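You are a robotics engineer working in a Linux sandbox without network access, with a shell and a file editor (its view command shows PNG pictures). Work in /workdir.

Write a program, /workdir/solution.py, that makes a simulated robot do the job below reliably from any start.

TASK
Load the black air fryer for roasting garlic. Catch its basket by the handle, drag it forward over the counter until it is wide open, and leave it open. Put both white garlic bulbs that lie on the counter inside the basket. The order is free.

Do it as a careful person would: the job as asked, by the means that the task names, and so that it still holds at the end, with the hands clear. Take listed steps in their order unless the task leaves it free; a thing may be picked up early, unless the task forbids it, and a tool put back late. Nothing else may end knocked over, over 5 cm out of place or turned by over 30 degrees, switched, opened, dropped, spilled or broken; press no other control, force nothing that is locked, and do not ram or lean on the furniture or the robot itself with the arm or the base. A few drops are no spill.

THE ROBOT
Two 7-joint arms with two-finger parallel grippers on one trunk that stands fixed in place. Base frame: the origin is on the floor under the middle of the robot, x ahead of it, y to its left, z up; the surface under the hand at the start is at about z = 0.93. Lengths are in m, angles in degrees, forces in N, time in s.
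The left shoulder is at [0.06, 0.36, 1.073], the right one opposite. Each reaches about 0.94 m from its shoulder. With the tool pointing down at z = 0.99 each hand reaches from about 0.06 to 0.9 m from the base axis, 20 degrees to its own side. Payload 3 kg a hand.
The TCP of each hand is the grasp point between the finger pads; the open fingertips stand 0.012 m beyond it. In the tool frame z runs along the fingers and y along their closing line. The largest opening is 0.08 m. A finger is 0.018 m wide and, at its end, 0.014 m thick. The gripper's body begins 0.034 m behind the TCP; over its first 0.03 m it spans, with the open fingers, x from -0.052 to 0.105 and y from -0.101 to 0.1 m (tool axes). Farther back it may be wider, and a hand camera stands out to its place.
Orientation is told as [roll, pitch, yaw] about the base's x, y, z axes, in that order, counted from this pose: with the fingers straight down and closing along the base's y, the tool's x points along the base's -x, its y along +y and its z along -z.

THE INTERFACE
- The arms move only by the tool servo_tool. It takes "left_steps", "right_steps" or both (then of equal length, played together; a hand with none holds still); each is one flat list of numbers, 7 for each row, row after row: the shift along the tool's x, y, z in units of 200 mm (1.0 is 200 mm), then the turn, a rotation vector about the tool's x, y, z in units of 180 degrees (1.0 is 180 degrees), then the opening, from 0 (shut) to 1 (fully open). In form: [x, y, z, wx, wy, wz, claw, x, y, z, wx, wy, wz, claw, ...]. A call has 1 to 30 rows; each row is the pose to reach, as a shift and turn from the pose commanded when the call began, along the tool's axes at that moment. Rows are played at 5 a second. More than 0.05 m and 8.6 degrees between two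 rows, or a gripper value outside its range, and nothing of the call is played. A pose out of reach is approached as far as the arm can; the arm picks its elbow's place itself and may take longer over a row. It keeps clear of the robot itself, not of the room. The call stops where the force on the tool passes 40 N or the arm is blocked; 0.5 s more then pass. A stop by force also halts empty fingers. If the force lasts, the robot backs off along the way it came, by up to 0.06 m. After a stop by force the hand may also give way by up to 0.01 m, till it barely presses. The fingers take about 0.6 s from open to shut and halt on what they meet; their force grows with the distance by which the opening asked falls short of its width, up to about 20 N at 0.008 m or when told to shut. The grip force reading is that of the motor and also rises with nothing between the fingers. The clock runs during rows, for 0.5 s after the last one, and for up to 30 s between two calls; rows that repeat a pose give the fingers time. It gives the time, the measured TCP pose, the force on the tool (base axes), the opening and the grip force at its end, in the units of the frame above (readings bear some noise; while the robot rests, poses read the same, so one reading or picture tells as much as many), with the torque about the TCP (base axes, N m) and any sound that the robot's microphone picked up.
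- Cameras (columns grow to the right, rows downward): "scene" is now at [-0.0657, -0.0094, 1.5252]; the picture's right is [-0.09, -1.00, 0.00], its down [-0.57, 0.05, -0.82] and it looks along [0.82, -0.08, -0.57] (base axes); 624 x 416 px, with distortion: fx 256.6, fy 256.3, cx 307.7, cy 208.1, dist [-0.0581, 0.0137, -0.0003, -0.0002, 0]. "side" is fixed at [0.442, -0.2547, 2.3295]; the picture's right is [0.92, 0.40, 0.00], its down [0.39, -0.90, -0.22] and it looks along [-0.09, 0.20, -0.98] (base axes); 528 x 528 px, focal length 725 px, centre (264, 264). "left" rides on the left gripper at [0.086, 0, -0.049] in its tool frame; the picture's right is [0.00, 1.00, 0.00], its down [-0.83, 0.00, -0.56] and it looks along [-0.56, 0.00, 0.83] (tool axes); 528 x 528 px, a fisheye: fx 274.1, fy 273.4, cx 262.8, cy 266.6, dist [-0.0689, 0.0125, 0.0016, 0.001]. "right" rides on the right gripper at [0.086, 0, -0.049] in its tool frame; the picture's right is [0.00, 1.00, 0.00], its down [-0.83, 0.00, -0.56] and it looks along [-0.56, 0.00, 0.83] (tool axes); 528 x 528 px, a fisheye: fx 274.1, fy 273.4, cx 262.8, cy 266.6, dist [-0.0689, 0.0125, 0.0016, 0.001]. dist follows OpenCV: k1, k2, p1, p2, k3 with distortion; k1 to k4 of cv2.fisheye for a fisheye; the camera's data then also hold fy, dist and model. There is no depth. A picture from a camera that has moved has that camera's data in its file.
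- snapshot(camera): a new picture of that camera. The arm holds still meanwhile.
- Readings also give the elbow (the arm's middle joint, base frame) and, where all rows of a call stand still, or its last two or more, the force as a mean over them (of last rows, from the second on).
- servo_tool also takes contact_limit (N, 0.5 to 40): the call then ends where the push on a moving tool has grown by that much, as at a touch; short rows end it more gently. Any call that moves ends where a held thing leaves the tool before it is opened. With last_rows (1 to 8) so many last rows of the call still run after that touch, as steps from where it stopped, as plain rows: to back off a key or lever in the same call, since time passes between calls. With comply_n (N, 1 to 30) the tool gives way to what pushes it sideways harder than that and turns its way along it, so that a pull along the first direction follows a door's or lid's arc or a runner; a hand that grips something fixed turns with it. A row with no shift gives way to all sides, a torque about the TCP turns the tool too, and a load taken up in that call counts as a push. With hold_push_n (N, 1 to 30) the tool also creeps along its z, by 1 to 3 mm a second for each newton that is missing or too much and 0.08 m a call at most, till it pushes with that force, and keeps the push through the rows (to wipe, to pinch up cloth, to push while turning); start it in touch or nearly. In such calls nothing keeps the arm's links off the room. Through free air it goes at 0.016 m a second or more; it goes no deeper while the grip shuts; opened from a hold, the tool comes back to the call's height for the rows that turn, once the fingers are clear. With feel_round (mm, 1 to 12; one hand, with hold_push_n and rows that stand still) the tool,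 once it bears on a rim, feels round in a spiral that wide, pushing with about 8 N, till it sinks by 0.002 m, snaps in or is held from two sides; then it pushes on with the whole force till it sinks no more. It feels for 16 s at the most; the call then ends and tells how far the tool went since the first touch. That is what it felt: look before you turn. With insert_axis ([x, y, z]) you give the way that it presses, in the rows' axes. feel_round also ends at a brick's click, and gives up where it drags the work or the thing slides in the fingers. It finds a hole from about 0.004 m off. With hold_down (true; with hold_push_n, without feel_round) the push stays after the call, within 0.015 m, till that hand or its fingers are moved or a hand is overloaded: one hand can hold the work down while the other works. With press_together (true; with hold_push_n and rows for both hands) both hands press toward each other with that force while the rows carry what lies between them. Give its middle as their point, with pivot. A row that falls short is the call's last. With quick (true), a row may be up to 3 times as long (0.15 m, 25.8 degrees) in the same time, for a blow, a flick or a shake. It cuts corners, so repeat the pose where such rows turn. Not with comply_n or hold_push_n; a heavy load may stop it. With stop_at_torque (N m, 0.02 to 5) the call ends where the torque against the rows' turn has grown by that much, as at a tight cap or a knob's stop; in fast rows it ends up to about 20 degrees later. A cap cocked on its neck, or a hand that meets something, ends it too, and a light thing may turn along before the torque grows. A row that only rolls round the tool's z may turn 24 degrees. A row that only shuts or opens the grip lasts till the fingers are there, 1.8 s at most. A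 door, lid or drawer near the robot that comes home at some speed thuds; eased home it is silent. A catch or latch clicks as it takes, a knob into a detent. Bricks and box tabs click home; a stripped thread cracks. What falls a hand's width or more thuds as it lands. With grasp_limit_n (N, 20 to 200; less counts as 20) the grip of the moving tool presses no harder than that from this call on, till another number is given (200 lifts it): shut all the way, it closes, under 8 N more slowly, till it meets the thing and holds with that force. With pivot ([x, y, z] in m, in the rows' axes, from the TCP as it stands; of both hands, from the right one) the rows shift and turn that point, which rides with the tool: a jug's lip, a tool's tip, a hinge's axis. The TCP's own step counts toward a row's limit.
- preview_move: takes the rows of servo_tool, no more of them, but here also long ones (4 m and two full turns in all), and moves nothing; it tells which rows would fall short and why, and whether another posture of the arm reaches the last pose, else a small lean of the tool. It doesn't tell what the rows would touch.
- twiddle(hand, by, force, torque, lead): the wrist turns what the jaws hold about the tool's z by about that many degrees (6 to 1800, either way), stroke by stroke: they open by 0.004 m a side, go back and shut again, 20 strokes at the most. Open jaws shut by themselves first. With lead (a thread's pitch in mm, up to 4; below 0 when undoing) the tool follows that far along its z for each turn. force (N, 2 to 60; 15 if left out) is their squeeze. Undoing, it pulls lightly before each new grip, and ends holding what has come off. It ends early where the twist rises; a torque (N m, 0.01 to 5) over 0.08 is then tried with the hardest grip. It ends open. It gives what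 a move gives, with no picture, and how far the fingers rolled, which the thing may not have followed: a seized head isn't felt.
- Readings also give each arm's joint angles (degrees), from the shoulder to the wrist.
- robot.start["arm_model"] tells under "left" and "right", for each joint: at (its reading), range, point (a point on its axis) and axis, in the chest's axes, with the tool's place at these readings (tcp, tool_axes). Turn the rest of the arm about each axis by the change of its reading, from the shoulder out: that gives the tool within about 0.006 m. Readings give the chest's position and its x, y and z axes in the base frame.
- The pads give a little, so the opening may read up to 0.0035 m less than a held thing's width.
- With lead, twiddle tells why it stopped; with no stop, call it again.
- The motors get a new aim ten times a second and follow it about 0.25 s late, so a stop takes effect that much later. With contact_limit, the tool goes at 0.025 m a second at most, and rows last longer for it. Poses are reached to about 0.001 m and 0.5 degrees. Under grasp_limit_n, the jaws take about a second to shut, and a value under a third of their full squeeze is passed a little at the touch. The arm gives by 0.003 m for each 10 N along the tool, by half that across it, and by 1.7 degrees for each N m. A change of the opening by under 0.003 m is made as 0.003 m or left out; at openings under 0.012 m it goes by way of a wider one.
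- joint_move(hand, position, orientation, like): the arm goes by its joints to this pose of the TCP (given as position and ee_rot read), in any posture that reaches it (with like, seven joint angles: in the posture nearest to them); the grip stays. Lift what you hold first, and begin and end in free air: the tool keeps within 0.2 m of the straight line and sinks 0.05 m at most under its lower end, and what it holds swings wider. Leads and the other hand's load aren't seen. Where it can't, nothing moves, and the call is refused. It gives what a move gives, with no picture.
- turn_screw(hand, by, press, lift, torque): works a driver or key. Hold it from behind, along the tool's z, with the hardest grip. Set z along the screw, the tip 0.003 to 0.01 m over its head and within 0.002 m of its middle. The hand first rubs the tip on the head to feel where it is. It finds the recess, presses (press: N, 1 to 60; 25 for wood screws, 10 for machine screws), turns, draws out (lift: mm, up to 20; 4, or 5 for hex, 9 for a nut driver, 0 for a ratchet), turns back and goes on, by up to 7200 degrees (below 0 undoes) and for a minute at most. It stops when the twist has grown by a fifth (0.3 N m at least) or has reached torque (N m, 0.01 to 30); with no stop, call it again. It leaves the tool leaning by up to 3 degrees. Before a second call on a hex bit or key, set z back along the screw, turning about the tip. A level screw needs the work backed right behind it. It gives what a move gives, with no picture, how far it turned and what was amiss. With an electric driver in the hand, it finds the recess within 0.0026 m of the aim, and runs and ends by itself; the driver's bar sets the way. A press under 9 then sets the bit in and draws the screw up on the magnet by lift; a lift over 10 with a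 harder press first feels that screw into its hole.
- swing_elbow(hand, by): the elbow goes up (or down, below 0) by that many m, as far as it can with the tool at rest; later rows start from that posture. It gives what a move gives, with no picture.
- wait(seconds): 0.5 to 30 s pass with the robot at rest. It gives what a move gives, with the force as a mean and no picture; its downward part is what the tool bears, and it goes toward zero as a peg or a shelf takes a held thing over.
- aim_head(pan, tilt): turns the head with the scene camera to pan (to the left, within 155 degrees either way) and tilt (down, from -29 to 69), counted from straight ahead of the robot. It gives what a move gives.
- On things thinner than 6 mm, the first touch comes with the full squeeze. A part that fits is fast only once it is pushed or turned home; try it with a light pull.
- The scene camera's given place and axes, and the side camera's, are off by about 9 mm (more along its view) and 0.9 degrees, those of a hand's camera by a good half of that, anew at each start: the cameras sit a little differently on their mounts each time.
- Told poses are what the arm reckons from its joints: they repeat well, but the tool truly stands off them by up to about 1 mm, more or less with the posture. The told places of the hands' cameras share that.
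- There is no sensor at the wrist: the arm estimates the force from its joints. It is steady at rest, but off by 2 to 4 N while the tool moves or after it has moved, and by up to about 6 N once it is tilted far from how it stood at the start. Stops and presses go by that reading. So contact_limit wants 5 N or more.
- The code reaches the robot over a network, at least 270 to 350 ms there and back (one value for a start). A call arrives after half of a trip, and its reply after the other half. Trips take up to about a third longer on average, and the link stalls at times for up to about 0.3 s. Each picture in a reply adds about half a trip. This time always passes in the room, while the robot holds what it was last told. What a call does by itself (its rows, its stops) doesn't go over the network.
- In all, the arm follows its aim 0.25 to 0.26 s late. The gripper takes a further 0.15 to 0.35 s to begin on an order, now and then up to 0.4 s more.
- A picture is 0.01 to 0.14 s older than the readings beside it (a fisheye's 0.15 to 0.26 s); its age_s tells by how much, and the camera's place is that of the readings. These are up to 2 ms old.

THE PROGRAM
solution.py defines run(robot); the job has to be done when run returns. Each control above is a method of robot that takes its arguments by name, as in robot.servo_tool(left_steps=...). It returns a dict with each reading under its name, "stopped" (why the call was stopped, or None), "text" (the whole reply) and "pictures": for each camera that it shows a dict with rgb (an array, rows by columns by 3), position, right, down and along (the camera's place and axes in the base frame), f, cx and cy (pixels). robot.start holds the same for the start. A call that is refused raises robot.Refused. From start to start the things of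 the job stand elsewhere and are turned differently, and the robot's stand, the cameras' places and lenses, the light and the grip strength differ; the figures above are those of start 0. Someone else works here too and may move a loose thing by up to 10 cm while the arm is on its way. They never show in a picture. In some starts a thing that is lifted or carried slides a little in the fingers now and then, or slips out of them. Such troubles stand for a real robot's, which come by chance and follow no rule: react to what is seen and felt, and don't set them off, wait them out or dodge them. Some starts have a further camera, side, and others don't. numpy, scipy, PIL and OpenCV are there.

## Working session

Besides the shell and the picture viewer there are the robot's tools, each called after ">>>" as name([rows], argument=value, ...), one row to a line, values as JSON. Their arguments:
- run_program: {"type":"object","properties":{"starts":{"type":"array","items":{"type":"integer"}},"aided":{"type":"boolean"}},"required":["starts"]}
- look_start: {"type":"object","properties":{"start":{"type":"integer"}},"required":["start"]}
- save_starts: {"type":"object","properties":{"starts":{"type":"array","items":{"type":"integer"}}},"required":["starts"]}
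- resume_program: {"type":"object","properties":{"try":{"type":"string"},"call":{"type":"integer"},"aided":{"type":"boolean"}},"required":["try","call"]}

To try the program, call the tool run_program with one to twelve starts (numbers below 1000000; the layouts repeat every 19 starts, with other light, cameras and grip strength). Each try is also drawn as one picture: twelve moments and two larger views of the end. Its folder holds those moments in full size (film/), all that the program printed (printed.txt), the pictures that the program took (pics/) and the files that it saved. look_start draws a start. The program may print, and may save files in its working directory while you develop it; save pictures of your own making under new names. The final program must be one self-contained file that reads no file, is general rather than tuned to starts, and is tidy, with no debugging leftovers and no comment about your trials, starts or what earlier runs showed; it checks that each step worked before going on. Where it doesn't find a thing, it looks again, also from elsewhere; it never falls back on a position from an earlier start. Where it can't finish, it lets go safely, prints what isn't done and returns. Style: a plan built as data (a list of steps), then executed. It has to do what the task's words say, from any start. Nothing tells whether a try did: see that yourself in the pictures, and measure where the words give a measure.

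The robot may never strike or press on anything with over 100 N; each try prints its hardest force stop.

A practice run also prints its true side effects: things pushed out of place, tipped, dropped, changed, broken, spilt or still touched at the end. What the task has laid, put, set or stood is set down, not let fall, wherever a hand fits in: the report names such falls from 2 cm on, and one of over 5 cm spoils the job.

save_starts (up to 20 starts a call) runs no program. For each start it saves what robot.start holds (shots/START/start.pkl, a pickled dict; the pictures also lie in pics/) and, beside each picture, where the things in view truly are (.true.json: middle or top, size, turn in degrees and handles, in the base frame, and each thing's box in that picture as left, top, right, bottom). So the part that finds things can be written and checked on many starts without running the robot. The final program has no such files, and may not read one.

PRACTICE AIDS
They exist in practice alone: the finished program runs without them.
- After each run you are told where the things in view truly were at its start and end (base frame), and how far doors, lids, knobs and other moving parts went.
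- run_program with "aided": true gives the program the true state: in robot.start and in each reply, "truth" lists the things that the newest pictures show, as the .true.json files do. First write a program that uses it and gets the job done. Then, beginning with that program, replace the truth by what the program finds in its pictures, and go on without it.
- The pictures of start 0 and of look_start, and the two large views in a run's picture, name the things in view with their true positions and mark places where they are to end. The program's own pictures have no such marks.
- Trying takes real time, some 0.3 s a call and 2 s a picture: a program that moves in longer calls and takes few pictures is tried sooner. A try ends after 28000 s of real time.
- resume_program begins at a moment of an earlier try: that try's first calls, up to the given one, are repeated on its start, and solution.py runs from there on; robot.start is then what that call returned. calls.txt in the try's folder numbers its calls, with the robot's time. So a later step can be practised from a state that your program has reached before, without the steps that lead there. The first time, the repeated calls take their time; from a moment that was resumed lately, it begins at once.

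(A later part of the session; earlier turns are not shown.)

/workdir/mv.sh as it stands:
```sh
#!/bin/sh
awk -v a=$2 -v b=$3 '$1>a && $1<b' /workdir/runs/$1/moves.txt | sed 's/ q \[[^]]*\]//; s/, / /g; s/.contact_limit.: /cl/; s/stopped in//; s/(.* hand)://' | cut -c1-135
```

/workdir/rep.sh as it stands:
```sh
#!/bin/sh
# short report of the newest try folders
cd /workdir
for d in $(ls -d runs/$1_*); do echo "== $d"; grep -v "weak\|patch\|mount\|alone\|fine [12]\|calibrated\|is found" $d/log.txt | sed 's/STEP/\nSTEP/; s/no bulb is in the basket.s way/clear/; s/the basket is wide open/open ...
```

>>> run_program(starts=[203,204,205,206,207,208,209,210])

```text
start 203: the program ran to its end; ended at 305 s after 125 calls; force stops 0; side effects: none; picture: runs/017_start203/film.png
truly, at the start (base frame, m): air fryer basket middle [0.667, 0.05, 1.018], slid to 0.0 (shut 0.0, open 0.195); garlic bulb middle [0.33, -0.058, 0.957], turned 125.0 degrees; garlic bulb middle [0.326, -0.296, 0.957], turned 92.0 degrees; air fryer temperature dial middle [0.598, 0.095, 1.16], turned to 0.0 degrees (shut 0.0, open 270.0); air fryer timer dial middle [0.598, 0.005, 1.16], turned to 0.0 degrees (shut 0.0, open 270.0); rice cooker lid middle [0.683, -0.33, 1.145], turned -90.0 degrees; rice cooker heat dial middle [0.553, -0.33, 0.982], turned to 210.0 degrees (shut 210.0, open 0.0); microwave time dial middle [0.503, 0.342, 1.087], turned to -0.0 degrees (shut 0.0, open 330.0); rice cooker middle [0.683, -0.33, 1.025], turned -90.0 degrees; microwave start button middle [0.512, 0.319, 0.979], slid to -0.0 (shut 0.0, open 0.002); microwave stop button middle [0.512, 0.363, 0.979], slid to -0.0 (shut 0.0, open 0.002); empanada middle [0.395, -0.563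, 0.941], turned 90.0 degrees; air fryer plug middle [0.938, 0.235, 1.2], turned -90.0 degrees
truly, at the end (base frame, m): air fryer basket middle [0.473, 0.05, 1.018], slid to 0.1949 (shut 0.0, open 0.195); garlic bulb middle [0.622, 0.05, 0.989], turned 112.0 degrees; air fryer basket inside top [0.55, 0.05, 0.962], turned -90.0 degrees; garlic bulb middle [0.562, 0.05, 0.989], turned 96.0 degrees; microwave time dial middle [0.503, 0.342, 1.087], turned to -0.0 degrees (shut 0.0, open 330.0); microwave door middle [0.528, 0.586, 1.081], turned to 0.0 degrees (shut 0.0, open 100.0); empanada middle [0.395, -0.563, 0.941], turned 90.0 degrees; bread roll middle [0.38, 0.63, 0.953]; microwave stop button middle [0.512, 0.363, 0.979], slid to -0.0 (shut 0.0, open 0.002); microwave start button middle [0.512, 0.319, 0.979], slid to -0.0 (shut 0.0, open 0.002); rice cooker heat dial middle [0.553, -0.33, 0.982], turned to 210.0 degrees (shut 210.0, open 0.0); bread roll middle [0.39, 0.74, 0.953]; rice cooker lid middle [0.683, -0.33, 1.145], turned -90.0 degrees
truly, parts that move: air fryer basket slides from 0 (shut) to 195 (open) mm: 0 at the start, 0 to 195 on the way, 194.9 at the end; air fryer temperature dial turns from 0 (shut) to 270 (open) degrees: 0 at the start, 0 to 0 on the way, 0 at the end; air fryer timer dial turns from 0 (shut) to 270 (open) degrees: 0 at the start, 0 to 0 on the way, 0 at the end; rice cooker heat dial turns from 210 (shut) to 0 (open) degrees: 210 at the start, 210 to 210 on the way, 210 at the end; microwave time dial turns from 0 (shut) to 330 (open) degrees: -0 at the start, -0 to -0 on the way, -0 at the end; microwave start button slides from 0 (shut) to 2 (open) mm: -0 at the start, -0 to -0 on the way, -0 at the end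; microwave stop button slides from 0 (shut) to 2 (open) mm: -0 at the start, -0 to -0 on the way, -0 at the end; microwave door turns from 0 (shut) to 100 (open) degrees: 0 at the start, 0 to 0 on the way, 0 at the end
Done: the basket is open, with both bulbs inside.

start 204: the program ran to its end; ended at 301 s after 125 calls; force stops 0; side effects: none; picture: runs/017_start204/film.png
truly, at the start (base frame, m): air fryer basket middle [0.617, 0.05, 1.018], slid to 0.0 (shut 0.0, open 0.195); garlic bulb middle [0.352, -0.091, 0.957], turned 154.0 degrees; garlic bulb middle [0.28, -0.284, 0.957], turned -171.0 degrees; rice cooker lid middle [0.633, -0.33, 1.145], turned -90.0 degrees; air fryer temperature dial middle [0.548, 0.095, 1.16], turned to 0.0 degrees (shut 0.0, open 270.0); air fryer timer dial middle [0.548, 0.005, 1.16], turned to 0.0 degrees (shut 0.0, open 270.0); rice cooker heat dial middle [0.503, -0.33, 0.982], turned to 210.0 degrees (shut 210.0, open 0.0); rice cooker middle [0.633, -0.33, 1.025], turned -90.0 degrees; microwave time dial middle [0.453, 0.342, 1.087], turned to -0.0 degrees (shut 0.0, open 330.0); microwave start button middle [0.462, 0.319, 0.979], slid to -0.0 (shut 0.0, open 0.002); rice cooker plug middle [0.888, -0.18, 1.13], turned -90.0 degrees; rice cooker cord middle [0.826, -0.216, 0.972]; microwave stop button middle [0.462, 0.363, 0.979], slid to -0.0 (shut 0.0, open 0.002); empanada middle [0.345, -0.6, 0.941], turned 90.0 degrees; air fryer plug middle [0.888, 0.235, 1.2], turned -90.0 degrees
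truly, at the end (base frame, m): air fryer basket middle [0.423, 0.05, 1.018], slid to 0.195 (shut 0.0, open 0.195); garlic bulb middle [0.574, 0.05, 0.989], turned 159.0 degrees; air fryer basket inside top [0.5, 0.05, 0.962], turned -90.0 degrees; garlic bulb middle [0.522, 0.05, 0.989], turned 169.0 degrees; microwave time dial middle [0.453, 0.342, 1.087], turned to -0.0 degrees (shut 0.0, open 330.0); microwave door middle [0.478, 0.586, 1.081], turned to 0.0 degrees (shut 0.0, open 100.0); microwave stop button middle [0.462, 0.363, 0.979], slid to -0.0 (shut 0.0, open 0.002); microwave start button middle [0.462, 0.319, 0.979], slid to -0.0 (shut 0.0, open 0.002); empanada middle [0.345, -0.6, 0.941], turned 90.0 degrees; bread roll middle [0.33, 0.63, 0.953]; rice cooker heat dial middle [0.503, -0.33, 0.982], turned to 210.0 degrees (shut 210.0, open 0.0); rice cooker lid middle [0.633, -0.33, 1.145], turned -90.0 degrees; bread roll middle [0.34, 0.74, 0.953]; rice cooker middle [0.633, -0.33, 1.025], turned -90.0 degrees; air fryer temperature dial middle [0.548, 0.095, 1.16], turned to 0.0 degrees (shut 0.0, open 270.0); microwave turntable middle [0.658, 0.577, 0.978], turned to 0.0 degrees (shut 0.0, open 90.0)
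truly, parts that move: air fryer basket slides from 0 (shut) to 195 (open) mm: 0 at the start, 0 to 195 on the way, 195 at the end; air fryer temperature dial turns from 0 (shut) to 270 (open) degrees: 0 at the start, 0 to 0 on the way, 0 at the end; air fryer timer dial turns from 0 (shut) to 270 (open) degrees: 0 at the start, 0 to 0 on the way, 0 at the end; rice cooker heat dial turns from 210 (shut) to 0 (open) degrees: 210 at the start, 210 to 210 on the way, 210 at the end; microwave time dial turns from 0 (shut) to 330 (open) degrees: -0 at the start, -0 to -0 on the way, -0 at the end; microwave start button slides from 0 (shut) to 2 (open) mm: -0 at the start, -0 to -0 on the way, -0 at the end; microwave stop button slides from 0 (shut) to 2 (open) mm: -0 at the start, -0 to -0 on the way, -0 at the end; microwave door turns from 0 (shut) to 100 (open) degrees: 0 at the start, 0 to 0 on the way, 0 at the end
Done: the basket is open, with both bulbs inside.

start 205: the program ran to its end; ended at 379 s after 155 calls; force stops 0; side effects: none; picture: runs/017_start205/film.png
truly, at the start (base frame, m): air fryer basket middle [0.667, 0.05, 1.018], slid to 0.0 (shut 0.0, open 0.195); garlic bulb middle [0.317, 0.128, 0.957], turned -177.0 degrees; garlic bulb middle [0.324, -0.429, 0.957], turned -139.0 degrees; air fryer temperature dial middle [0.598, 0.095, 1.16], turned to 0.0 degrees (shut 0.0, open 270.0); rice cooker lid middle [0.683, -0.33, 1.145], turned -90.0 degrees; microwave time dial middle [0.503, 0.342, 1.087], turned to -0.0 degrees (shut 0.0, open 330.0); air fryer timer dial middle [0.598, 0.005, 1.16], turned to 0.0 degrees (shut 0.0, open 270.0); rice cooker heat dial middle [0.553, -0.33, 0.982], turned to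 210.0 degrees (shut 210.0, open 0.0); microwave start button middle [0.512, 0.32, 0.979], slid to -0.0 (shut 0.0, open 0.002); rice cooker middle [0.683, -0.33, 1.025], turned -90.0 degrees; microwave stop button middle [0.512, 0.364, 0.979], slid to -0.0 (shut 0.0, open 0.002); air fryer plug middle [0.938, 0.235, 1.2], turned -90.0 degrees; microwave door middle [0.528, 0.586, 1.081], turned to 0.0 degrees (shut 0.0, open 100.0); rice cooker plug middle [0.938, -0.18, 1.13], turned -90.0 degrees; air fryer cord middle [0.902, 0.23, 1.021]; rice cooker cord middle [0.876, -0.216, 0.972]
truly, at the end (base frame, m): air fryer basket middle [0.472, 0.05, 1.018], slid to 0.195 (shut 0.0, open 0.195); garlic bulb middle [0.622, 0.05, 0.989], turned -158.0 degrees; air fryer basket inside top [0.549, 0.05, 0.962], turned -90.0 degrees; garlic bulb middle [0.561, 0.049, 0.989], turned -128.0 degrees; microwave time dial middle [0.503, 0.342, 1.087], turned to -0.0 degrees (shut 0.0, open 330.0); microwave door middle [0.528, 0.586, 1.081], turned to 0.0 degrees (shut 0.0, open 100.0); microwave stop button middle [0.512, 0.364, 0.979], slid to -0.0 (shut 0.0, open 0.002); bread roll middle [0.38, 0.63, 0.953]; empanada middle [0.396, -0.613, 0.941], turned 90.0 degrees; microwave start button middle [0.512, 0.32, 0.979], slid to -0.0 (shut 0.0, open 0.002); rice cooker heat dial middle [0.553, -0.33, 0.982], turned to 210.0 degrees (shut 210.0, open 0.0); bread roll middle [0.39, 0.74, 0.953]; rice cooker lid middle [0.683, -0.33, 1.145], turned -90.0 degrees
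truly, parts that move: air fryer basket slides from 0 (shut) to 195 (open) mm: 0 at the start, 0 to 195 on the way, 195 at the end; air fryer temperature dial turns from 0 (shut) to 270 (open) degrees: 0 at the start, 0 to 0 on the way, 0 at the end; microwave time dial turns from 0 (shut) to 330 (open) degrees: -0 at the start, -0 to -0 on the way, -0 at the end; air fryer timer dial turns from 0 (shut) to 270 (open) degrees: 0 at the start, 0 to 0 on the way, 0 at the end; rice cooker heat dial turns from 210 (shut) to 0 (open) degrees: 210 at the start, 210 to 210 on the way, 210 at the end; microwave start button slides from 0 (shut) to 2 (open) mm: -0 at the start, -0 to -0 on the way, -0 at the end; microwave stop button slides from 0 (shut) to 2 (open) mm: -0 at the start, -0 to -0 on the way, -0 at the end; microwave door turns from 0 (shut) to 100 (open) degrees: 0 at the start, 0 to 0 on the way, 0 at the end
Setback: stopped in row 9 (left hand): the held thing left the tool
Setback: stopped in row 6 (right hand): the held thing left the tool
Done: the basket is open, with both bulbs inside.

start 206: the program ran to its end; ended at 483 s after 161 calls; force stops 0; side effects: none; picture: runs/017_start206/film.png
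truly, at the start (base frame, m): air fryer basket middle [0.617, 0.0, 1.018], slid to 0.0 (shut 0.0, open 0.195); garlic bulb middle [0.302, 0.078, 0.957], turned 42.0 degrees; garlic bulb middle [0.405, -0.413, 0.957], turned 99.0 degrees; air fryer temperature dial middle [0.548, 0.045, 1.16], turned to 0.0 degrees (shut 0.0, open 270.0); microwave time dial middle [0.453, 0.292, 1.087], turned to -0.0 degrees (shut 0.0, open 330.0); air fryer timer dial middle [0.548, -0.045, 1.16], turned to 0.0 degrees (shut 0.0, open 270.0); rice cooker lid middle [0.633, -0.38, 1.145], turned -90.0 degrees; microwave start button middle [0.462, 0.269, 0.979], slid to -0.0 (shut 0.0, open 0.002); microwave stop button middle [0.462, 0.314, 0.979], slid to -0.0 (shut 0.0, open 0.002); rice cooker heat dial middle [0.503, -0.38, 0.982], turned to 210.0 degrees (shut 210.0, open 0.0); rice cooker middle [0.633, -0.38, 1.025], turned -90.0 degrees; microwave door middle [0.478, 0.536, 1.081], turned to 0.0 degrees (shut 0.0, open 100.0)
truly, at the end (base frame, m): air fryer basket middle [0.423, 0.0, 1.018], slid to 0.1948 (shut 0.0, open 0.195); garlic bulb middle [0.57, 0.001, 0.989], turned 58.0 degrees; air fryer basket inside top [0.5, 0.0, 0.962], turned -90.0 degrees; garlic bulb middle [0.506, -0.001, 0.989], turned 113.0 degrees; microwave door middle [0.478, 0.536, 1.081], turned to 0.0 degrees (shut 0.0, open 100.0); microwave time dial middle [0.453, 0.292, 1.087], turned to -0.0 degrees (shut 0.0, open 330.0); bread roll middle [0.33, 0.58, 0.953]; microwave stop button middle [0.462, 0.314, 0.979], slid to -0.0 (shut 0.0, open 0.002); rice cooker heat dial middle [0.503, -0.38, 0.982], turned to 210.0 degrees (shut 210.0, open 0.0); microwave start button middle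 [0.462, 0.269, 0.979], slid to -0.0 (shut 0.0, open 0.002); rice cooker lid middle [0.633, -0.38, 1.145], turned -90.0 degrees; bread roll middle [0.34, 0.69, 0.953]; empanada middle [0.345, -0.68, 0.941], turned 90.0 degrees; rice cooker middle [0.633, -0.38, 1.025], turned -90.0 degrees; microwave turntable middle [0.658, 0.528, 0.978], turned to 0.0 degrees (shut 0.0, open 90.0)
truly, parts that move: air fryer basket slides from 0 (shut) to 195 (open) mm: 0 at the start, 0 to 194.9 on the way, 194.8 at the end; air fryer temperature dial turns from 0 (shut) to 270 (open) degrees: 0 at the start, 0 to 0 on the way, 0 at the end; microwave time dial turns from 0 (shut) to 330 (open) degrees: -0 at the start, -0 to -0 on the way, -0 at the end; air fryer timer dial turns from 0 (shut) to 270 (open) degrees: 0 at the start, 0 to 0 on the way, 0 at the end; microwave start button slides from 0 (shut) to 2 (open) mm: -0 at the start, -0 to -0 on the way, -0 at the end; microwave stop button slides from 0 (shut) to 2 (open) mm: -0 at the start, -0 to -0 on the way, -0 at the end; rice cooker heat dial turns from 210 (shut) to 0 (open) degrees: 210 at the start, 210 to 210 on the way, 210 at the end; microwave door turns from 0 (shut) to 100 (open) degrees: 0 at the start, 0 to 0 on the way, 0 at the end
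Done: the basket is open, with both bulbs inside.

start 207: the program ran to its end; ended at 330 s after 131 calls; force stops 0; side effects: none; picture: runs/017_start207/film.png
truly, at the start (base frame, m): air fryer basket middle [0.667, 0.05, 1.018], slid to 0.0 (shut 0.0, open 0.195); garlic bulb middle [0.356, 0.132, 0.957], turned 76.0 degrees; garlic bulb middle [0.438, -0.425, 0.957], turned -13.0 degrees; rice cooker lid middle [0.683, -0.33, 1.145], turned -90.0 degrees; air fryer temperature dial middle [0.598, 0.095, 1.16], turned to 0.0 degrees (shut 0.0, open 270.0); microwave time dial middle [0.503, 0.342, 1.087], turned to -0.0 degrees (shut 0.0, open 330.0); rice cooker middle [0.683, -0.33, 1.025], turned -90.0 degrees; air fryer timer dial middle [0.598, 0.005, 1.16], turned to 0.0 degrees (shut 0.0, open 270.0); rice cooker heat dial middle [0.553, -0.33, 0.982], turned to 210.0 degrees (shut 210.0, open 0.0); microwave start button middle [0.512, 0.32, 0.979], slid to -0.0 (shut 0.0, open 0.002); microwave stop button middle [0.512, 0.364, 0.979], slid to -0.0 (shut 0.0, open 0.002); rice cooker cord middle [0.876, -0.216, 0.972]; rice cooker plug middle [0.938, -0.18, 1.13], turned -90.0 degrees; microwave door middle [0.528, 0.586, 1.081], turned to 0.0 degrees (shut 0.0, open 100.0); air fryer plug middle [0.938, 0.235, 1.2], turned -90.0 degrees; air fryer cord middle [0.902, 0.23, 1.021]
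truly, at the end (base frame, m): air fryer basket middle [0.473, 0.05, 1.018], slid to 0.1944 (shut 0.0, open 0.195); garlic bulb middle [0.622, 0.049, 0.989], turned 22.0 degrees; air fryer basket inside top [0.55, 0.05, 0.962], turned -90.0 degrees; garlic bulb middle [0.543, 0.049, 0.989], turned 32.0 degrees; microwave time dial middle [0.503, 0.342, 1.087], turned to -0.0 degrees (shut 0.0, open 330.0); microwave door middle [0.528, 0.586, 1.081], turned to 0.0 degrees (shut 0.0, open 100.0); bread roll middle [0.38, 0.63, 0.953]; microwave stop button middle [0.512, 0.364, 0.979], slid to -0.0 (shut 0.0, open 0.002); microwave start button middle [0.512, 0.32, 0.979], slid to -0.0 (shut 0.0, open 0.002); empanada middle [0.396, -0.632, 0.941], turned 90.0 degrees; rice cooker heat dial middle [0.553, -0.33, 0.982], turned to 210.0 degrees (shut 210.0, open 0.0); bread roll middle [0.39, 0.74, 0.953]; rice cooker lid middle [0.683, -0.33, 1.145], turned -90.0 degrees
truly, parts that move: air fryer basket slides from 0 (shut) to 195 (open) mm: 0 at the start, 0 to 194.9 on the way, 194.4 at the end; air fryer temperature dial turns from 0 (shut) to 270 (open) degrees: 0 at the start, 0 to 0 on the way, 0 at the end; microwave time dial turns from 0 (shut) to 330 (open) degrees: -0 at the start, -0 to -0 on the way, -0 at the end; air fryer timer dial turns from 0 (shut) to 270 (open) degrees: 0 at the start, 0 to 0 on the way, 0 at the end; rice cooker heat dial turns from 210 (shut) to 0 (open) degrees: 210 at the start, 210 to 210 on the way, 210 at the end; microwave start button slides from 0 (shut) to 2 (open) mm: -0 at the start, -0 to -0 on the way, -0 at the end; microwave stop button slides from 0 (shut) to 2 (open) mm: -0 at the start, -0 to -0 on the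 way, -0 at the end; microwave door turns from 0 (shut) to 100 (open) degrees: 0 at the start, 0 to 0 on the way, 0 at the end
Done: the basket is open, with both bulbs inside.

start 208: the program ran to its end; ended at 290 s after 113 calls; force stops 0; side effects: none; picture: runs/017_start208/film.png
truly, at the start (base frame, m): air fryer basket middle [0.717, 0.05, 1.018], slid to 0.0 (shut 0.0, open 0.195); garlic bulb middle [0.432, 0.29, 0.957], turned 44.0 degrees; garlic bulb middle [0.539, -0.269, 0.957], turned 93.0 degrees; microwave time dial middle [0.553, 0.342, 1.087], turned to -0.0 degrees (shut 0.0, open 330.0); air fryer temperature dial middle [0.648, 0.095, 1.16], turned to 0.0 degrees (shut 0.0, open 270.0); rice cooker lid middle [0.733, -0.33, 1.145], turned -90.0 degrees; microwave start button middle [0.562, 0.319, 0.979], slid to -0.0 (shut 0.0, open 0.002); microwave stop button middle [0.562, 0.363, 0.979], slid to -0.0 (shut 0.0, open 0.002); rice cooker heat dial middle [0.603, -0.33, 0.982], turned to 210.0 degrees (shut 210.0, open 0.0); air fryer timer dial middle [0.648, 0.005, 1.16], turned to 0.0 degrees (shut 0.0, open 270.0); rice cooker middle [0.733, -0.33, 1.025], turned -90.0 degrees; microwave door middle [0.578, 0.586, 1.081], turned to 0.0 degrees (shut 0.0, open 100.0); empanada middle [0.445, -0.555, 0.941], turned 90.0 degrees; rice cooker plug middle [0.988, -0.18, 1.13], turned -90.0 degrees; air fryer plug middle [0.988, 0.235, 1.2], turned -90.0 degrees; microwave turntable middle [0.758, 0.577, 0.978], turned to 0.0 degrees (shut 0.0, open 90.0)
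truly, at the end (base frame, m): air fryer basket middle [0.523, 0.05, 1.018], slid to 0.1948 (shut 0.0, open 0.195); garlic bulb middle [0.671, 0.05, 0.989], turned 47.0 degrees; air fryer basket inside top [0.6, 0.05, 0.962], turned -90.0 degrees; garlic bulb middle [0.595, 0.05, 0.989], turned 105.0 degrees; microwave time dial middle [0.553, 0.342, 1.087], turned to -0.0 degrees (shut 0.0, open 330.0); empanada middle [0.445, -0.555, 0.941], turned 90.0 degrees; microwave door middle [0.578, 0.586, 1.081], turned to 0.0 degrees (shut 0.0, open 100.0); bread roll middle [0.43, 0.63, 0.953]; microwave stop button middle [0.562, 0.363, 0.979], slid to -0.0 (shut 0.0, open 0.002); microwave start button middle [0.562, 0.319, 0.979], slid to -0.0 (shut 0.0, open 0.002); rice cooker heat dial middle [0.603, -0.33, 0.982], turned to 210.0 degrees (shut 210.0, open 0.0); bread roll middle [0.44, 0.74, 0.953]
truly, parts that move: air fryer basket slides from 0 (shut) to 195 (open) mm: 0 at the start, 0 to 195 on the way, 194.8 at the end; microwave time dial turns from 0 (shut) to 330 (open) degrees: -0 at the start, -0 to -0 on the way, -0 at the end; air fryer temperature dial turns from 0 (shut) to 270 (open) degrees: 0 at the start, 0 to 0 on the way, 0 at the end; microwave start button slides from 0 (shut) to 2 (open) mm: -0 at the start, -0 to -0 on the way, -0 at the end; microwave stop button slides from 0 (shut) to 2 (open) mm: -0 at the start, -0 to -0 on the way, -0 at the end; rice cooker heat dial turns from 210 (shut) to 0 (open) degrees: 210 at the start, 210 to 210 on the way, 210 at the end; air fryer timer dial turns from 0 (shut) to 270 (open) degrees: 0 at the start, 0 to 0 on the way, 0 at the end; microwave door turns from 0 (shut) to 100 (open) degrees: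 0 at the start, 0 to 0 on the way, 0 at the end
Done: the basket is open, with both bulbs inside.

start 209: the program ran to its end; ended at 325 s after 131 calls; force stops 0; side effects: none; picture: runs/017_start209/film.png
truly, at the start (base frame, m): air fryer basket middle [0.617, 0.05, 1.018], slid to 0.0 (shut 0.0, open 0.195); garlic bulb middle [0.38, 0.289, 0.957], turned 109.0 degrees; garlic bulb middle [0.396, -0.314, 0.957], turned -4.0 degrees; air fryer temperature dial middle [0.548, 0.095, 1.16], turned to 0.0 degrees (shut 0.0, open 270.0); air fryer timer dial middle [0.548, 0.005, 1.16], turned to 0.0 degrees (shut 0.0, open 270.0); microwave time dial middle [0.453, 0.342, 1.087], turned to -0.0 degrees (shut 0.0, open 330.0); microwave start button middle [0.462, 0.319, 0.979], slid to -0.0 (shut 0.0, open 0.002); microwave stop button middle [0.462, 0.363, 0.979], slid to -0.0 (shut 0.0, open 0.002); rice cooker lid middle [0.633, -0.33, 1.145], turned -90.0 degrees; rice cooker heat dial middle [0.503, -0.33, 0.982], turned to 210.0 degrees (shut 210.0, open 0.0); rice cooker middle [0.633, -0.33, 1.025], turned -90.0 degrees; microwave door middle [0.478, 0.586, 1.081], turned to 0.0 degrees (shut 0.0, open 100.0); rice cooker plug middle [0.888, -0.18, 1.13], turned -90.0 degrees; empanada middle [0.385, -0.45, 0.941], turned 90.0 degrees; air fryer plug middle [0.888, 0.235, 1.2], turned -90.0 degrees; rice cooker cord middle [0.826, -0.216, 0.972]
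truly, at the end (base frame, m): air fryer basket middle [0.423, 0.05, 1.018], slid to 0.1949 (shut 0.0, open 0.195); garlic bulb middle [0.505, 0.05, 0.989], turned 82.0 degrees; air fryer basket inside top [0.5, 0.05, 0.962], turned -90.0 degrees; garlic bulb middle [0.571, 0.051, 0.989], turned 22.0 degrees; microwave time dial middle [0.453, 0.342, 1.087], turned to -0.0 degrees (shut 0.0, open 330.0); microwave door middle [0.478, 0.586, 1.081], turned to 0.0 degrees (shut 0.0, open 100.0); empanada middle [0.385, -0.45, 0.941], turned 90.0 degrees; microwave stop button middle [0.462, 0.363, 0.979], slid to -0.0 (shut 0.0, open 0.002); microwave start button middle [0.462, 0.319, 0.979], slid to -0.0 (shut 0.0, open 0.002); bread roll middle [0.33, 0.63, 0.953]; rice cooker heat dial middle [0.503, -0.33, 0.982], turned to 210.0 degrees (shut 210.0, open 0.0); rice cooker lid middle [0.633, -0.33, 1.145], turned -90.0 degrees; bread roll middle [0.34, 0.74, 0.953]; rice cooker middle [0.633, -0.33, 1.025], turned -90.0 degrees; air fryer temperature dial middle [0.548, 0.095, 1.16], turned to 0.0 degrees (shut 0.0, open 270.0); microwave turntable middle [0.658, 0.577, 0.978], turned to 0.0 degrees (shut 0.0, open 90.0)
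truly, parts that move: air fryer basket slides from 0 (shut) to 195 (open) mm: 0 at the start, 0 to 195 on the way, 194.9 at the end; air fryer temperature dial turns from 0 (shut) to 270 (open) degrees: 0 at the start, 0 to 0 on the way, 0 at the end; air fryer timer dial turns from 0 (shut) to 270 (open) degrees: 0 at the start, 0 to 0 on the way, 0 at the end; microwave time dial turns from 0 (shut) to 330 (open) degrees: -0 at the start, -0 to -0 on the way, -0 at the end; microwave start button slides from 0 (shut) to 2 (open) mm: -0 at the start, -0 to -0 on the way, -0 at the end; microwave stop button slides from 0 (shut) to 2 (open) mm: -0 at the start, -0 to -0 on the way, -0 at the end; rice cooker heat dial turns from 210 (shut) to 0 (open) degrees: 210 at the start, 210 to 210 on the way, 210 at the end; microwave door turns from 0 (shut) to 100 (open) degrees: 0 at the start, 0 to 0 on the way, 0 at the end
Done: the basket is open, with both bulbs inside.

start 210: the program ran to its end; ended at 302 s after 125 calls; force stops 0; side effects: none; picture: runs/017_start210/film.png
truly, at the start (base frame, m): air fryer basket middle [0.667, 0.0, 1.018], slid to 0.0 (shut 0.0, open 0.195); garlic bulb middle [0.412, 0.17, 0.957], turned -178.0 degrees; garlic bulb middle [0.317, -0.205, 0.957], turned -177.0 degrees; microwave time dial middle [0.503, 0.292, 1.087], turned to -0.0 degrees (shut 0.0, open 330.0); microwave start button middle [0.512, 0.269, 0.979], slid to -0.0 (shut 0.0, open 0.002); air fryer timer dial middle [0.598, -0.045, 1.16], turned to 0.0 degrees (shut 0.0, open 270.0); microwave stop button middle [0.512, 0.314, 0.979], slid to -0.0 (shut 0.0, open 0.002); air fryer temperature dial middle [0.598, 0.045, 1.16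], turned to 0.0 degrees (shut 0.0, open 270.0); rice cooker lid middle [0.683, -0.38, 1.145], turned -90.0 degrees; microwave door middle [0.528, 0.536, 1.081], turned to 0.0 degrees (shut 0.0, open 100.0); rice cooker heat dial middle [0.553, -0.38, 0.982], turned to 210.0 degrees (shut 210.0, open 0.0); rice cooker middle [0.683, -0.38, 1.025], turned -90.0 degrees; bread roll middle [0.38, 0.58, 0.953]; microwave turntable middle [0.708, 0.528, 0.978], turned to 0.0 degrees (shut 0.0, open 90.0)
truly, at the end (base frame, m): air fryer basket middle [0.473, 0.0, 1.018], slid to 0.195 (shut 0.0, open 0.195); garlic bulb middle [0.622, -0.003, 0.989], turned -68.0 degrees; air fryer basket inside top [0.55, 0.0, 0.962], turned -90.0 degrees; garlic bulb middle [0.563, 0.0, 0.989], turned -177.0 degrees; microwave door middle [0.528, 0.536, 1.081], turned to 0.0 degrees (shut 0.0, open 100.0); microwave time dial middle [0.503, 0.292, 1.087], turned to -0.0 degrees (shut 0.0, open 330.0); bread roll middle [0.38, 0.58, 0.953]; empanada middle [0.395, -0.575, 0.941], turned 90.0 degrees; microwave stop button middle [0.512, 0.314, 0.979], slid to -0.0 (shut 0.0, open 0.002); rice cooker heat dial middle [0.553, -0.38, 0.982], turned to 210.0 degrees (shut 210.0, open 0.0); microwave start button middle [0.512, 0.269, 0.979], slid to -0.0 (shut 0.0, open 0.002); bread roll middle [0.39, 0.69, 0.953]; rice cooker lid middle [0.683, -0.38, 1.145], turned -90.0 degrees; rice cooker middle [0.683, -0.38, 1.025], turned -90.0 degrees
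truly, parts that move: air fryer basket slides from 0 (shut) to 195 (open) mm: 0 at the start, 0 to 195 on the way, 195 at the end; microwave time dial turns from 0 (shut) to 330 (open) degrees: -0 at the start, -0 to -0 on the way, -0 at the end; microwave start button slides from 0 (shut) to 2 (open) mm: -0 at the start, -0 to -0 on the way, -0 at the end; air fryer timer dial turns from 0 (shut) to 270 (open) degrees: 0 at the start, 0 to 0 on the way, 0 at the end; microwave stop button slides from 0 (shut) to 2 (open) mm: -0 at the start, -0 to -0 on the way, -0 at the end; air fryer temperature dial turns from 0 (shut) to 270 (open) degrees: 0 at the start, 0 to 0 on the way, 0 at the end; microwave door turns from 0 (shut) to 100 (open) degrees: 0 at the start, 0 to 0 on the way, 0 at the end; rice cooker heat dial turns from 210 (shut) to 0 (open) degrees: 210 at the start, 210 to 210 on the way, 210 at the end
Done: the basket is open, with both bulbs inside.
```

```bash
cd /workdir && ./rep.sh 017 260 | cut -c1-260
```

```text
== runs/017_start203
 rough [0.53 0.05 0. ] 1.02 0.55| fine 4 [541.2 52.7 -0.4] 0.66| slide 0.006| loose [[-0.212, -0.111], [-0.215, -0.35]]
STEP clear 59.1| grasp right 0.0 -15 [-0.212 -0.111] [[0.174 0.25 0.109]]| slide 0.006| loose [[-0.151, -0.25], [-0.215, -0.35]]
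STEP open 101.9| pulled 0.1941 True y 0.0504| slide 0.2| loose [[-0.152, -0.248], [-0.215, -0.348]]
STEP one 138.8| grasp right 0.0 -15 [-0.152 -0.248] [[0.027 0.164 0.023]]| inside [[0.081, 0.001, 0.979]]| slide 0.199| loose [[-0.215, -0.348]]
STEP both 228.4| grasp right 0.8 0 [-0.215 -0.348] [[0.135 0.179 0.127]]| inside [[0.0205, 0.0011, 0.979], [0.0835, 0.002, 0.979]]| slide 0.198| loose []|

== runs/017_start204
 rough [0.49 0.05 0. ] 0.98 0.58| fine 4 [492.2 51.2 -0.1] 0.64| slide 0.003| loose [[-0.142, -0.144], [-0.214, -0.338]]
STEP clear 59.5| grasp right 0.0 -15 [-0.142 -0.144] [[0.117 0.175 0.086]]| slide 0.002| loose [[-0.122, -0.252], [-0.214, -0.338]]
STEP open 100.9| pulled 0.1949 True y 0.0496| slide 0.194| loose [[-0.121, -0.251], [-0.214, -0.336]]
STEP one 138.5| grasp right 0.1 -15 [-0.121 -0.251] [[0.027 0.115 0.021]]| inside [[0.082, -0.0008, 0.979]]| slide 0.194| loose [[-0.215, -0.336]]
STEP both 227.6| grasp right 1.0 15 [-0.215 -0.336] [[0.121 0.133 0.136]]| inside [[0.027, -0.0025, 0.979], [0.0865, -0.0008, 0.979]]| slide 0.194| loose []|

== runs/017_start205
 rough [0.535 0.05 0. ] 1.2 0.57| fine 4 [542.4 51.3 -0.3] 0.66| slide 0.006| loose [[-0.225, 0.077], [-0.217, -0.481]]
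STEP clear 61.4| grasp left 0.0 -15 [-0.225 0.077] [[0.173 0.212 0.099]]|SETBACK stopped in row 9 (left hand): the held thing left the tool 82.7| slide 0.006| loose [[-0.176, 0.079], [-0.217, -0.481]]
STEP clear 89.8| grasp left 0.0 -15 [-0.176 0.079] [[0.128 0.166 0.126]]| slide 0.005| loose [[-0.153, 0.25], [-0.217, -0.481]]
STEP open 128.9| pulled 0.1951 True y 0.0496| slide 0.192| loose [[-0.153, 0.252], [-0.217, -0.48]]
STEP one 168.1| grasp left 0.1 -15 [-0.153 0.252] [[0.029 0.083 0.093]]| inside [[0.0835, 0.0013, 0.979]]| slide 0.193| loose [[-0.217, -0.479]]
STEP both 259.1| grasp right 0.7 0 [-0.217 -0.479] [[0.244 0.071 0.036]]|SETBACK stopped in row 6 (right hand): the held thing left the tool 285.9| slide 0.192| loose [[-0.217, -0.477]]
STEP both 303.3| grasp right 0.7 0 [-0.217 -0.477] [[0.243 0.085 0.053]]| inside [[0.0845, 0.0023, 0.979], [0.021, 0.0005, 0.979]]| slide 0.193| loose []|

== runs/017_start206
 rough [0.485 0. 0. ] 1.11 0.54| fine 4 [491.2 1.3 -0.6] 0.67| slide 0.008| loose [[-0.192, 0.076], [-0.085, -0.416]]
STEP clear 59.1| grasp left 0.0 -15 [-0.192 0.076] [[0.141 0.184 0.119]]| slide 0.007| loose [[-0.151, 0.282], [-0.085, -0.416]]
STEP open 147.2| pulled 0.1948 True y -0.0001| slide 0.193| loose [[-0.151, 0.284], [-0.085, -0.415]]
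STEP one 229.7| grasp left 0.6 0 [-0.151 0.284] [[0.058 0.065 0.159]]| inside [[0.079, 0.0012, 0.979]]| slide 0.193| loose [[-0.085, -0.415]]
STEP both 359.6| grasp right 0.8 -15 [-0.085 -0.415] [[0.146 0.059 0.057]]| inside [[0.079, 0.0032, 0.979], [0.0145, 0.0, 0.979]]| slide 0.193| loose []|

== runs/017_start207
 rough [0.535 0.05 0. ] 1.03 0.51| fine 4 [541.2 51.8 -0.3] 0.65| slide 0.005| loose [[-0.188, 0.081], [-0.102, -0.48]]
STEP clear 62.8| grasp left 0.0 -15 [-0.188 0.081] [[0.139 0.179 0.119]]| slide 0.005| loose [[-0.151, 0.311], [-0.102, -0.48]]
STEP open 113.9| pulled 0.1947 True y 0.0502| slide 0.196| loose [[-0.151, 0.313], [-0.102, -0.479]]
STEP one 152.0| grasp left 0.2 -15 [-0.151 0.313] [[0.076 0.076 0.138]]| inside [[0.081, -0.0002, 0.979]]| slide 0.199| loose [[-0.102, -0.479]]
STEP both 243.2| grasp right 1.7 -25 [-0.102 -0.479] [[0.185 0.056 0.041]]| inside [[0.082, -0.0002, 0.979], [0.0015, -0.001, 0.979]]| slide 0.199| loose []|

== runs/017_start208
 rough [0.585 0.05 0. ] 0.93 0.42| fine 4 [591.3 50.9 -0.6] 0.63| slide 0.004| loose [[-0.047, -0.322], [-0.163, 0.238]]
STEP open 63.5| pulled 0.1951 True y 0.0497| slide 0.192| loose [[-0.163, 0.239], [-0.047, -0.321]]
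STEP one 106.3| grasp left 0.0 -15 [-0.163 0.239] [[0.028 0.1 0.148]]| grasp left 0.2 -25 [-0.126 0.332] [[0.096 0.071 0.1 ]]| inside [[0.083, 0.0012, 0.979]]| slide 0.192| loose [[-0.047, -0.321]]
STEP both 201.1| grasp right 1.4 -25 [-0.047 -0.321] [[0.084 0.055 0.129]]| inside [[0.0835, 0.0022, 0.979], [0.0065, -0.0, 0.979]]| slide 0.194| loose []|

== runs/017_start209
 rough [0.485 0.05 0. ] 1.03 0.59| fine 4 [490.7 50.7 -0.4] 0.67| slide 0.004| loose [[-0.113, 0.239], [-0.096, -0.368]]
STEP clear 59.9| grasp left 0.7 -25 [-0.113 0.239] [[0.1 0.071 0.154]]| slide 0.004| loose [[-0.123, 0.28], [-0.096, -0.368]]
STEP open 113.5| pulled 0.1942 True y 0.0501| slide 0.192| loose [[-0.123, 0.281], [-0.096, -0.367]]
STEP one 151.3| grasp right 0.1 -15 [-0.096 -0.367] [[0.128 0.08 0.013]]| inside [[0.0805, 0.0004, 0.979]]| slide 0.192| loose [[-0.123, 0.281]]
STEP both 241.5| grasp left 1.3 -15 [-0.123 0.281] [[0.044 0.068 0.169]]| inside [[0.0795, 0.0019, 0.979], [0.014, 0.0, 0.979]]| slide 0.192| loose []|

== runs/017_start210
 rough [0.535 0. 0. ] 1.11 0.49| fine 4 [542.3 1.2 -0.5] 0.65| slide 0.011| loose [[-0.132, 0.169], [-0.224, -0.209]]
STEP clear 60.0| grasp left 0.0 -15 [-0.132 0.169] [[0.118 0.097 0.157]]| slide 0.011| loose [[-0.152, 0.252], [-0.223, -0.209]]
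STEP open 101.6| pulled 0.1942 True y 0.0002| slide 0.2| loose [[-0.153, 0.253], [-0.224, -0.208]]
STEP one 138.9| grasp left 0.0 -15 [-0.153 0.253] [[0.029 0.087 0.148]]| inside [[0.08, -0.0018, 0.979]]| slide 0.2| loose [[-0.224, -0.208]]
STEP both 229.2| grasp right 0.2 0 [-0.224 -0.208] [[0.065 0.227 0.12 ]]| inside [[0.0215, 0.0001, 0.979], [0.084, -0.0028, 0.979]]| slide 0.197| loose []|
```

```bash
cd /workdir && ./mv.sh 017_start205 70 90; echo; ./mv.sh 017_start205 270 292; echo; ./mv.sh 017_start206 58 175 | cut -c1-110
```

```text
70.8 left [0.3004 0.1298 1.0187] [0.5 -15.0 -0.1] F [0.8 1.0 2.4] gap 0.08  
75.9 left [0.3189 0.1282 0.9532] [-0.3 -14.9 0.2] F [-0.6 0.3 1.9] gap 0.08 {cl10} 
78.0 left [0.319 0.1282 0.9534] [-0.3 -14.9 0.2] F [-0.7 0.1 1.7] gap 0.0522 grip 
80.9 left [0.3907 0.1289 0.9862] [0.1 -15.3 -0.1] F [-1.7 1.1 1.1] gap 0.024   row 9  the held thing left the tool; the commanded pose 
85.2 left [0.3907 0.1289 0.9863] [0.0 -15.3 -0.1] F [-1.4 0.9 1.1] gap 0.08 grip 
89.8 left [0.2998 0.4494 1.2207] [0.1 -0.1 0.1] F [-0.8 -0.5 -1.5] gap 0.08  

273.9 right [0.3224 -0.4284 1.0238] [0.1 -0.1 -0.3] F [-0.3 1.1 2.4] gap 0.0796 {cl10} 
279.2 right [0.3244 -0.4275 0.9522] [-0.2 0.3 0.1] F [1.3 0.7 3.0] gap 0.0796 {cl10} 
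281.2 right [0.3248 -0.4274 0.9525] [-0.1 0.3 0.1] F [1.6 0.8 2.9] gap 0.0522 grip 
284.0 right [0.3254 -0.4271 0.9962] [-0.2 -0.3 -0.2] F [2.9 -1.0 1.5] gap 0.0   row 6  the held thing left the tool; the commanded pose
288.5 right [0.325 -0.4269 0.996] [-0.2 -0.2 -0.2] F [1.8 -0.6 0.5] gap 0.08 grip 

59.1 right [0.3 -0.4499 1.2187] [0.2 -0.4 -0.2] F [0.6 1.1 -1.2] gap 0.0801  
69.8 left [0.2954 0.3569 1.2023] [-0.1 -3.6 -0.1] F [1.7 2.2 -0.2] gap 0.0801 {cl10} 
75.5 left [0.2913 0.2626 1.1838] [0.2 -7.6 0.0] F [3.5 1.8 -1.0] gap 0.0801 {cl10} 
81.1 left [0.2861 0.1689 1.1674] [0.0 -11.6 0.2] F [1.4 2.9 -0.3] gap 0.0801 {cl10} 
86.5 left [0.2822 0.08 1.1507] [-0.2 -15.2 -0.1] F [-0.2 2.3 0.4] gap 0.0801 {cl10} 
88.6 left [0.2817 0.079 1.0196] [-0.1 -15.1 -0.1] F [1.1 0.5 0.8] gap 0.0801  
93.6 left [0.3003 0.0777 0.9536] [-0.1 -14.5 -0.1] F [0.7 0.0 1.3] gap 0.0801 {cl10} 
95.8 left [0.3003 0.078 0.9532] [-0.1 -14.5 -0.1] F [0.7 0.3 1.1] gap 0.0521 grip 
99.5 left [0.3809 0.0774 1.0334] [0.4 -15.2 0.2] F [0.2 -0.1 -2.4] gap 0.0521  
102.1 left [0.3807 0.0781 1.15] [0.4 -15.1 0.2] F [1.2 0.5 -3.0] gap 0.0521  
103.5 left [0.3127 0.078 1.1497] [0.4 -15.1 0.3] F [2.1 0.2 0.1] gap 0.0521  
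106.2 left [0.3139 0.2831 1.1495] [-0.3 -15.3 44.9] F [1.2 0.2 -0.9] gap 0.0521  
108.7 left [0.3449 0.2829 1.1494] [0.1 -14.8 44.7] F [-0.5 -0.4 -1.0] gap 0.0521 {cl10} 
115.5 left [0.3443 0.2815 1.0334] [0.1 -14.9 45.2] F [-0.2 0.1 1.1] gap 0.0521 {cl10} 
119.2 left [0.3436 0.2831 0.9773] [0.0 -14.9 45.2] F [2.7 0.9 0.9] gap 0.0521 {cl10} 
123.1 left [0.3444 0.2829 0.9531] [-0.3 -15.2 44.8] F [1.1 1.8 1.0] gap 0.0521 {cl6}  row 15  the force on the
127.1 left [0.3444 0.2829 0.9531] [-0.3 -15.2 44.8] F [1.3 1.4 0.5] gap 0.0801 grip 
131.6 left [0.331 0.2704 1.0206] [0.0 -14.9 45.2] F [0.4 0.3 -2.0] gap 0.0801 {cl10} 
134.0 left [0.3314 0.2701 1.1501] [0.0 -14.9 45.2] F [1.4 -1.0 -1.6] gap 0.0801  
135.1 left [0.3138 0.2701 1.1501] [0.0 -15.0 45.2] F [1.5 0.9 0.4] gap 0.0801  
141.1 left [0.3074 0.3603 1.1846] [1.5 -7.5 22.5] F [1.5 0.3 0.0] gap 0.0801 {cl10} 
147.2 left [0.2996 0.4506 1.2207] [0.0 -0.1 -0.2] F [1.4 -1.0 -1.2] gap 0.0801 {cl10} 
155.1 right [0.3022 -0.3354 1.201] [-0.1 -9.1 0.0] F [0.5 0.4 0.2] gap 0.0801 {cl10} 
161.7 right [0.3059 -0.221 1.1847] [0.1 -18.1 -0.5] F [1.9 -0.7 -1.1] gap 0.0801 {cl10} 
168.3 right [0.3086 -0.1077 1.1669] [-0.2 -26.3 -0.7] F [1.4 0.6 -0.7] gap 0.0801 {cl10} 
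174.7 right [0.3112 0.0033 1.1502] [0.6 -34.9 -0.9] F [0.3 -1.0 1.0] gap 0.0801 {cl10} 
```

```bash
cd /workdir && python3 -c "
import cv2,numpy as np
a=cv2.imread('runs/017_start206/map.png');a=cv2.resize(a,None,fx=2,fy=2,interpolation=cv2.INTER_NEAREST)
import glob
f=sorted(glob.glob('runs/017_start206/pics/*scene.png'));print(f)
b=cv2.imread(f[4]);b=cv2.copyMakeBorder(b,0,max(0,a.shape[0]-b.shape[0]),0,0,0);a=cv2.copyMakeBorder(a,0,max(0,b.shape[0]-a.shape[0]),0,0,0)
cv2.imwrite('v/m206.png',np.hstack([a,b]))"
```

```text
['runs/017_start206/pics/000_scene.png', 'runs/017_start206/pics/005_scene.png', 'runs/017_start206/pics/021_scene.png', 'runs/017_start206/pics/037_scene.png', 'runs/017_start206/pics/078_scene.png', 'runs/017_start206/pics/105_scene.png', 'runs/017_start206/pics/156_scene.png', 'runs/017_start206/pics/198_scene.png']
```

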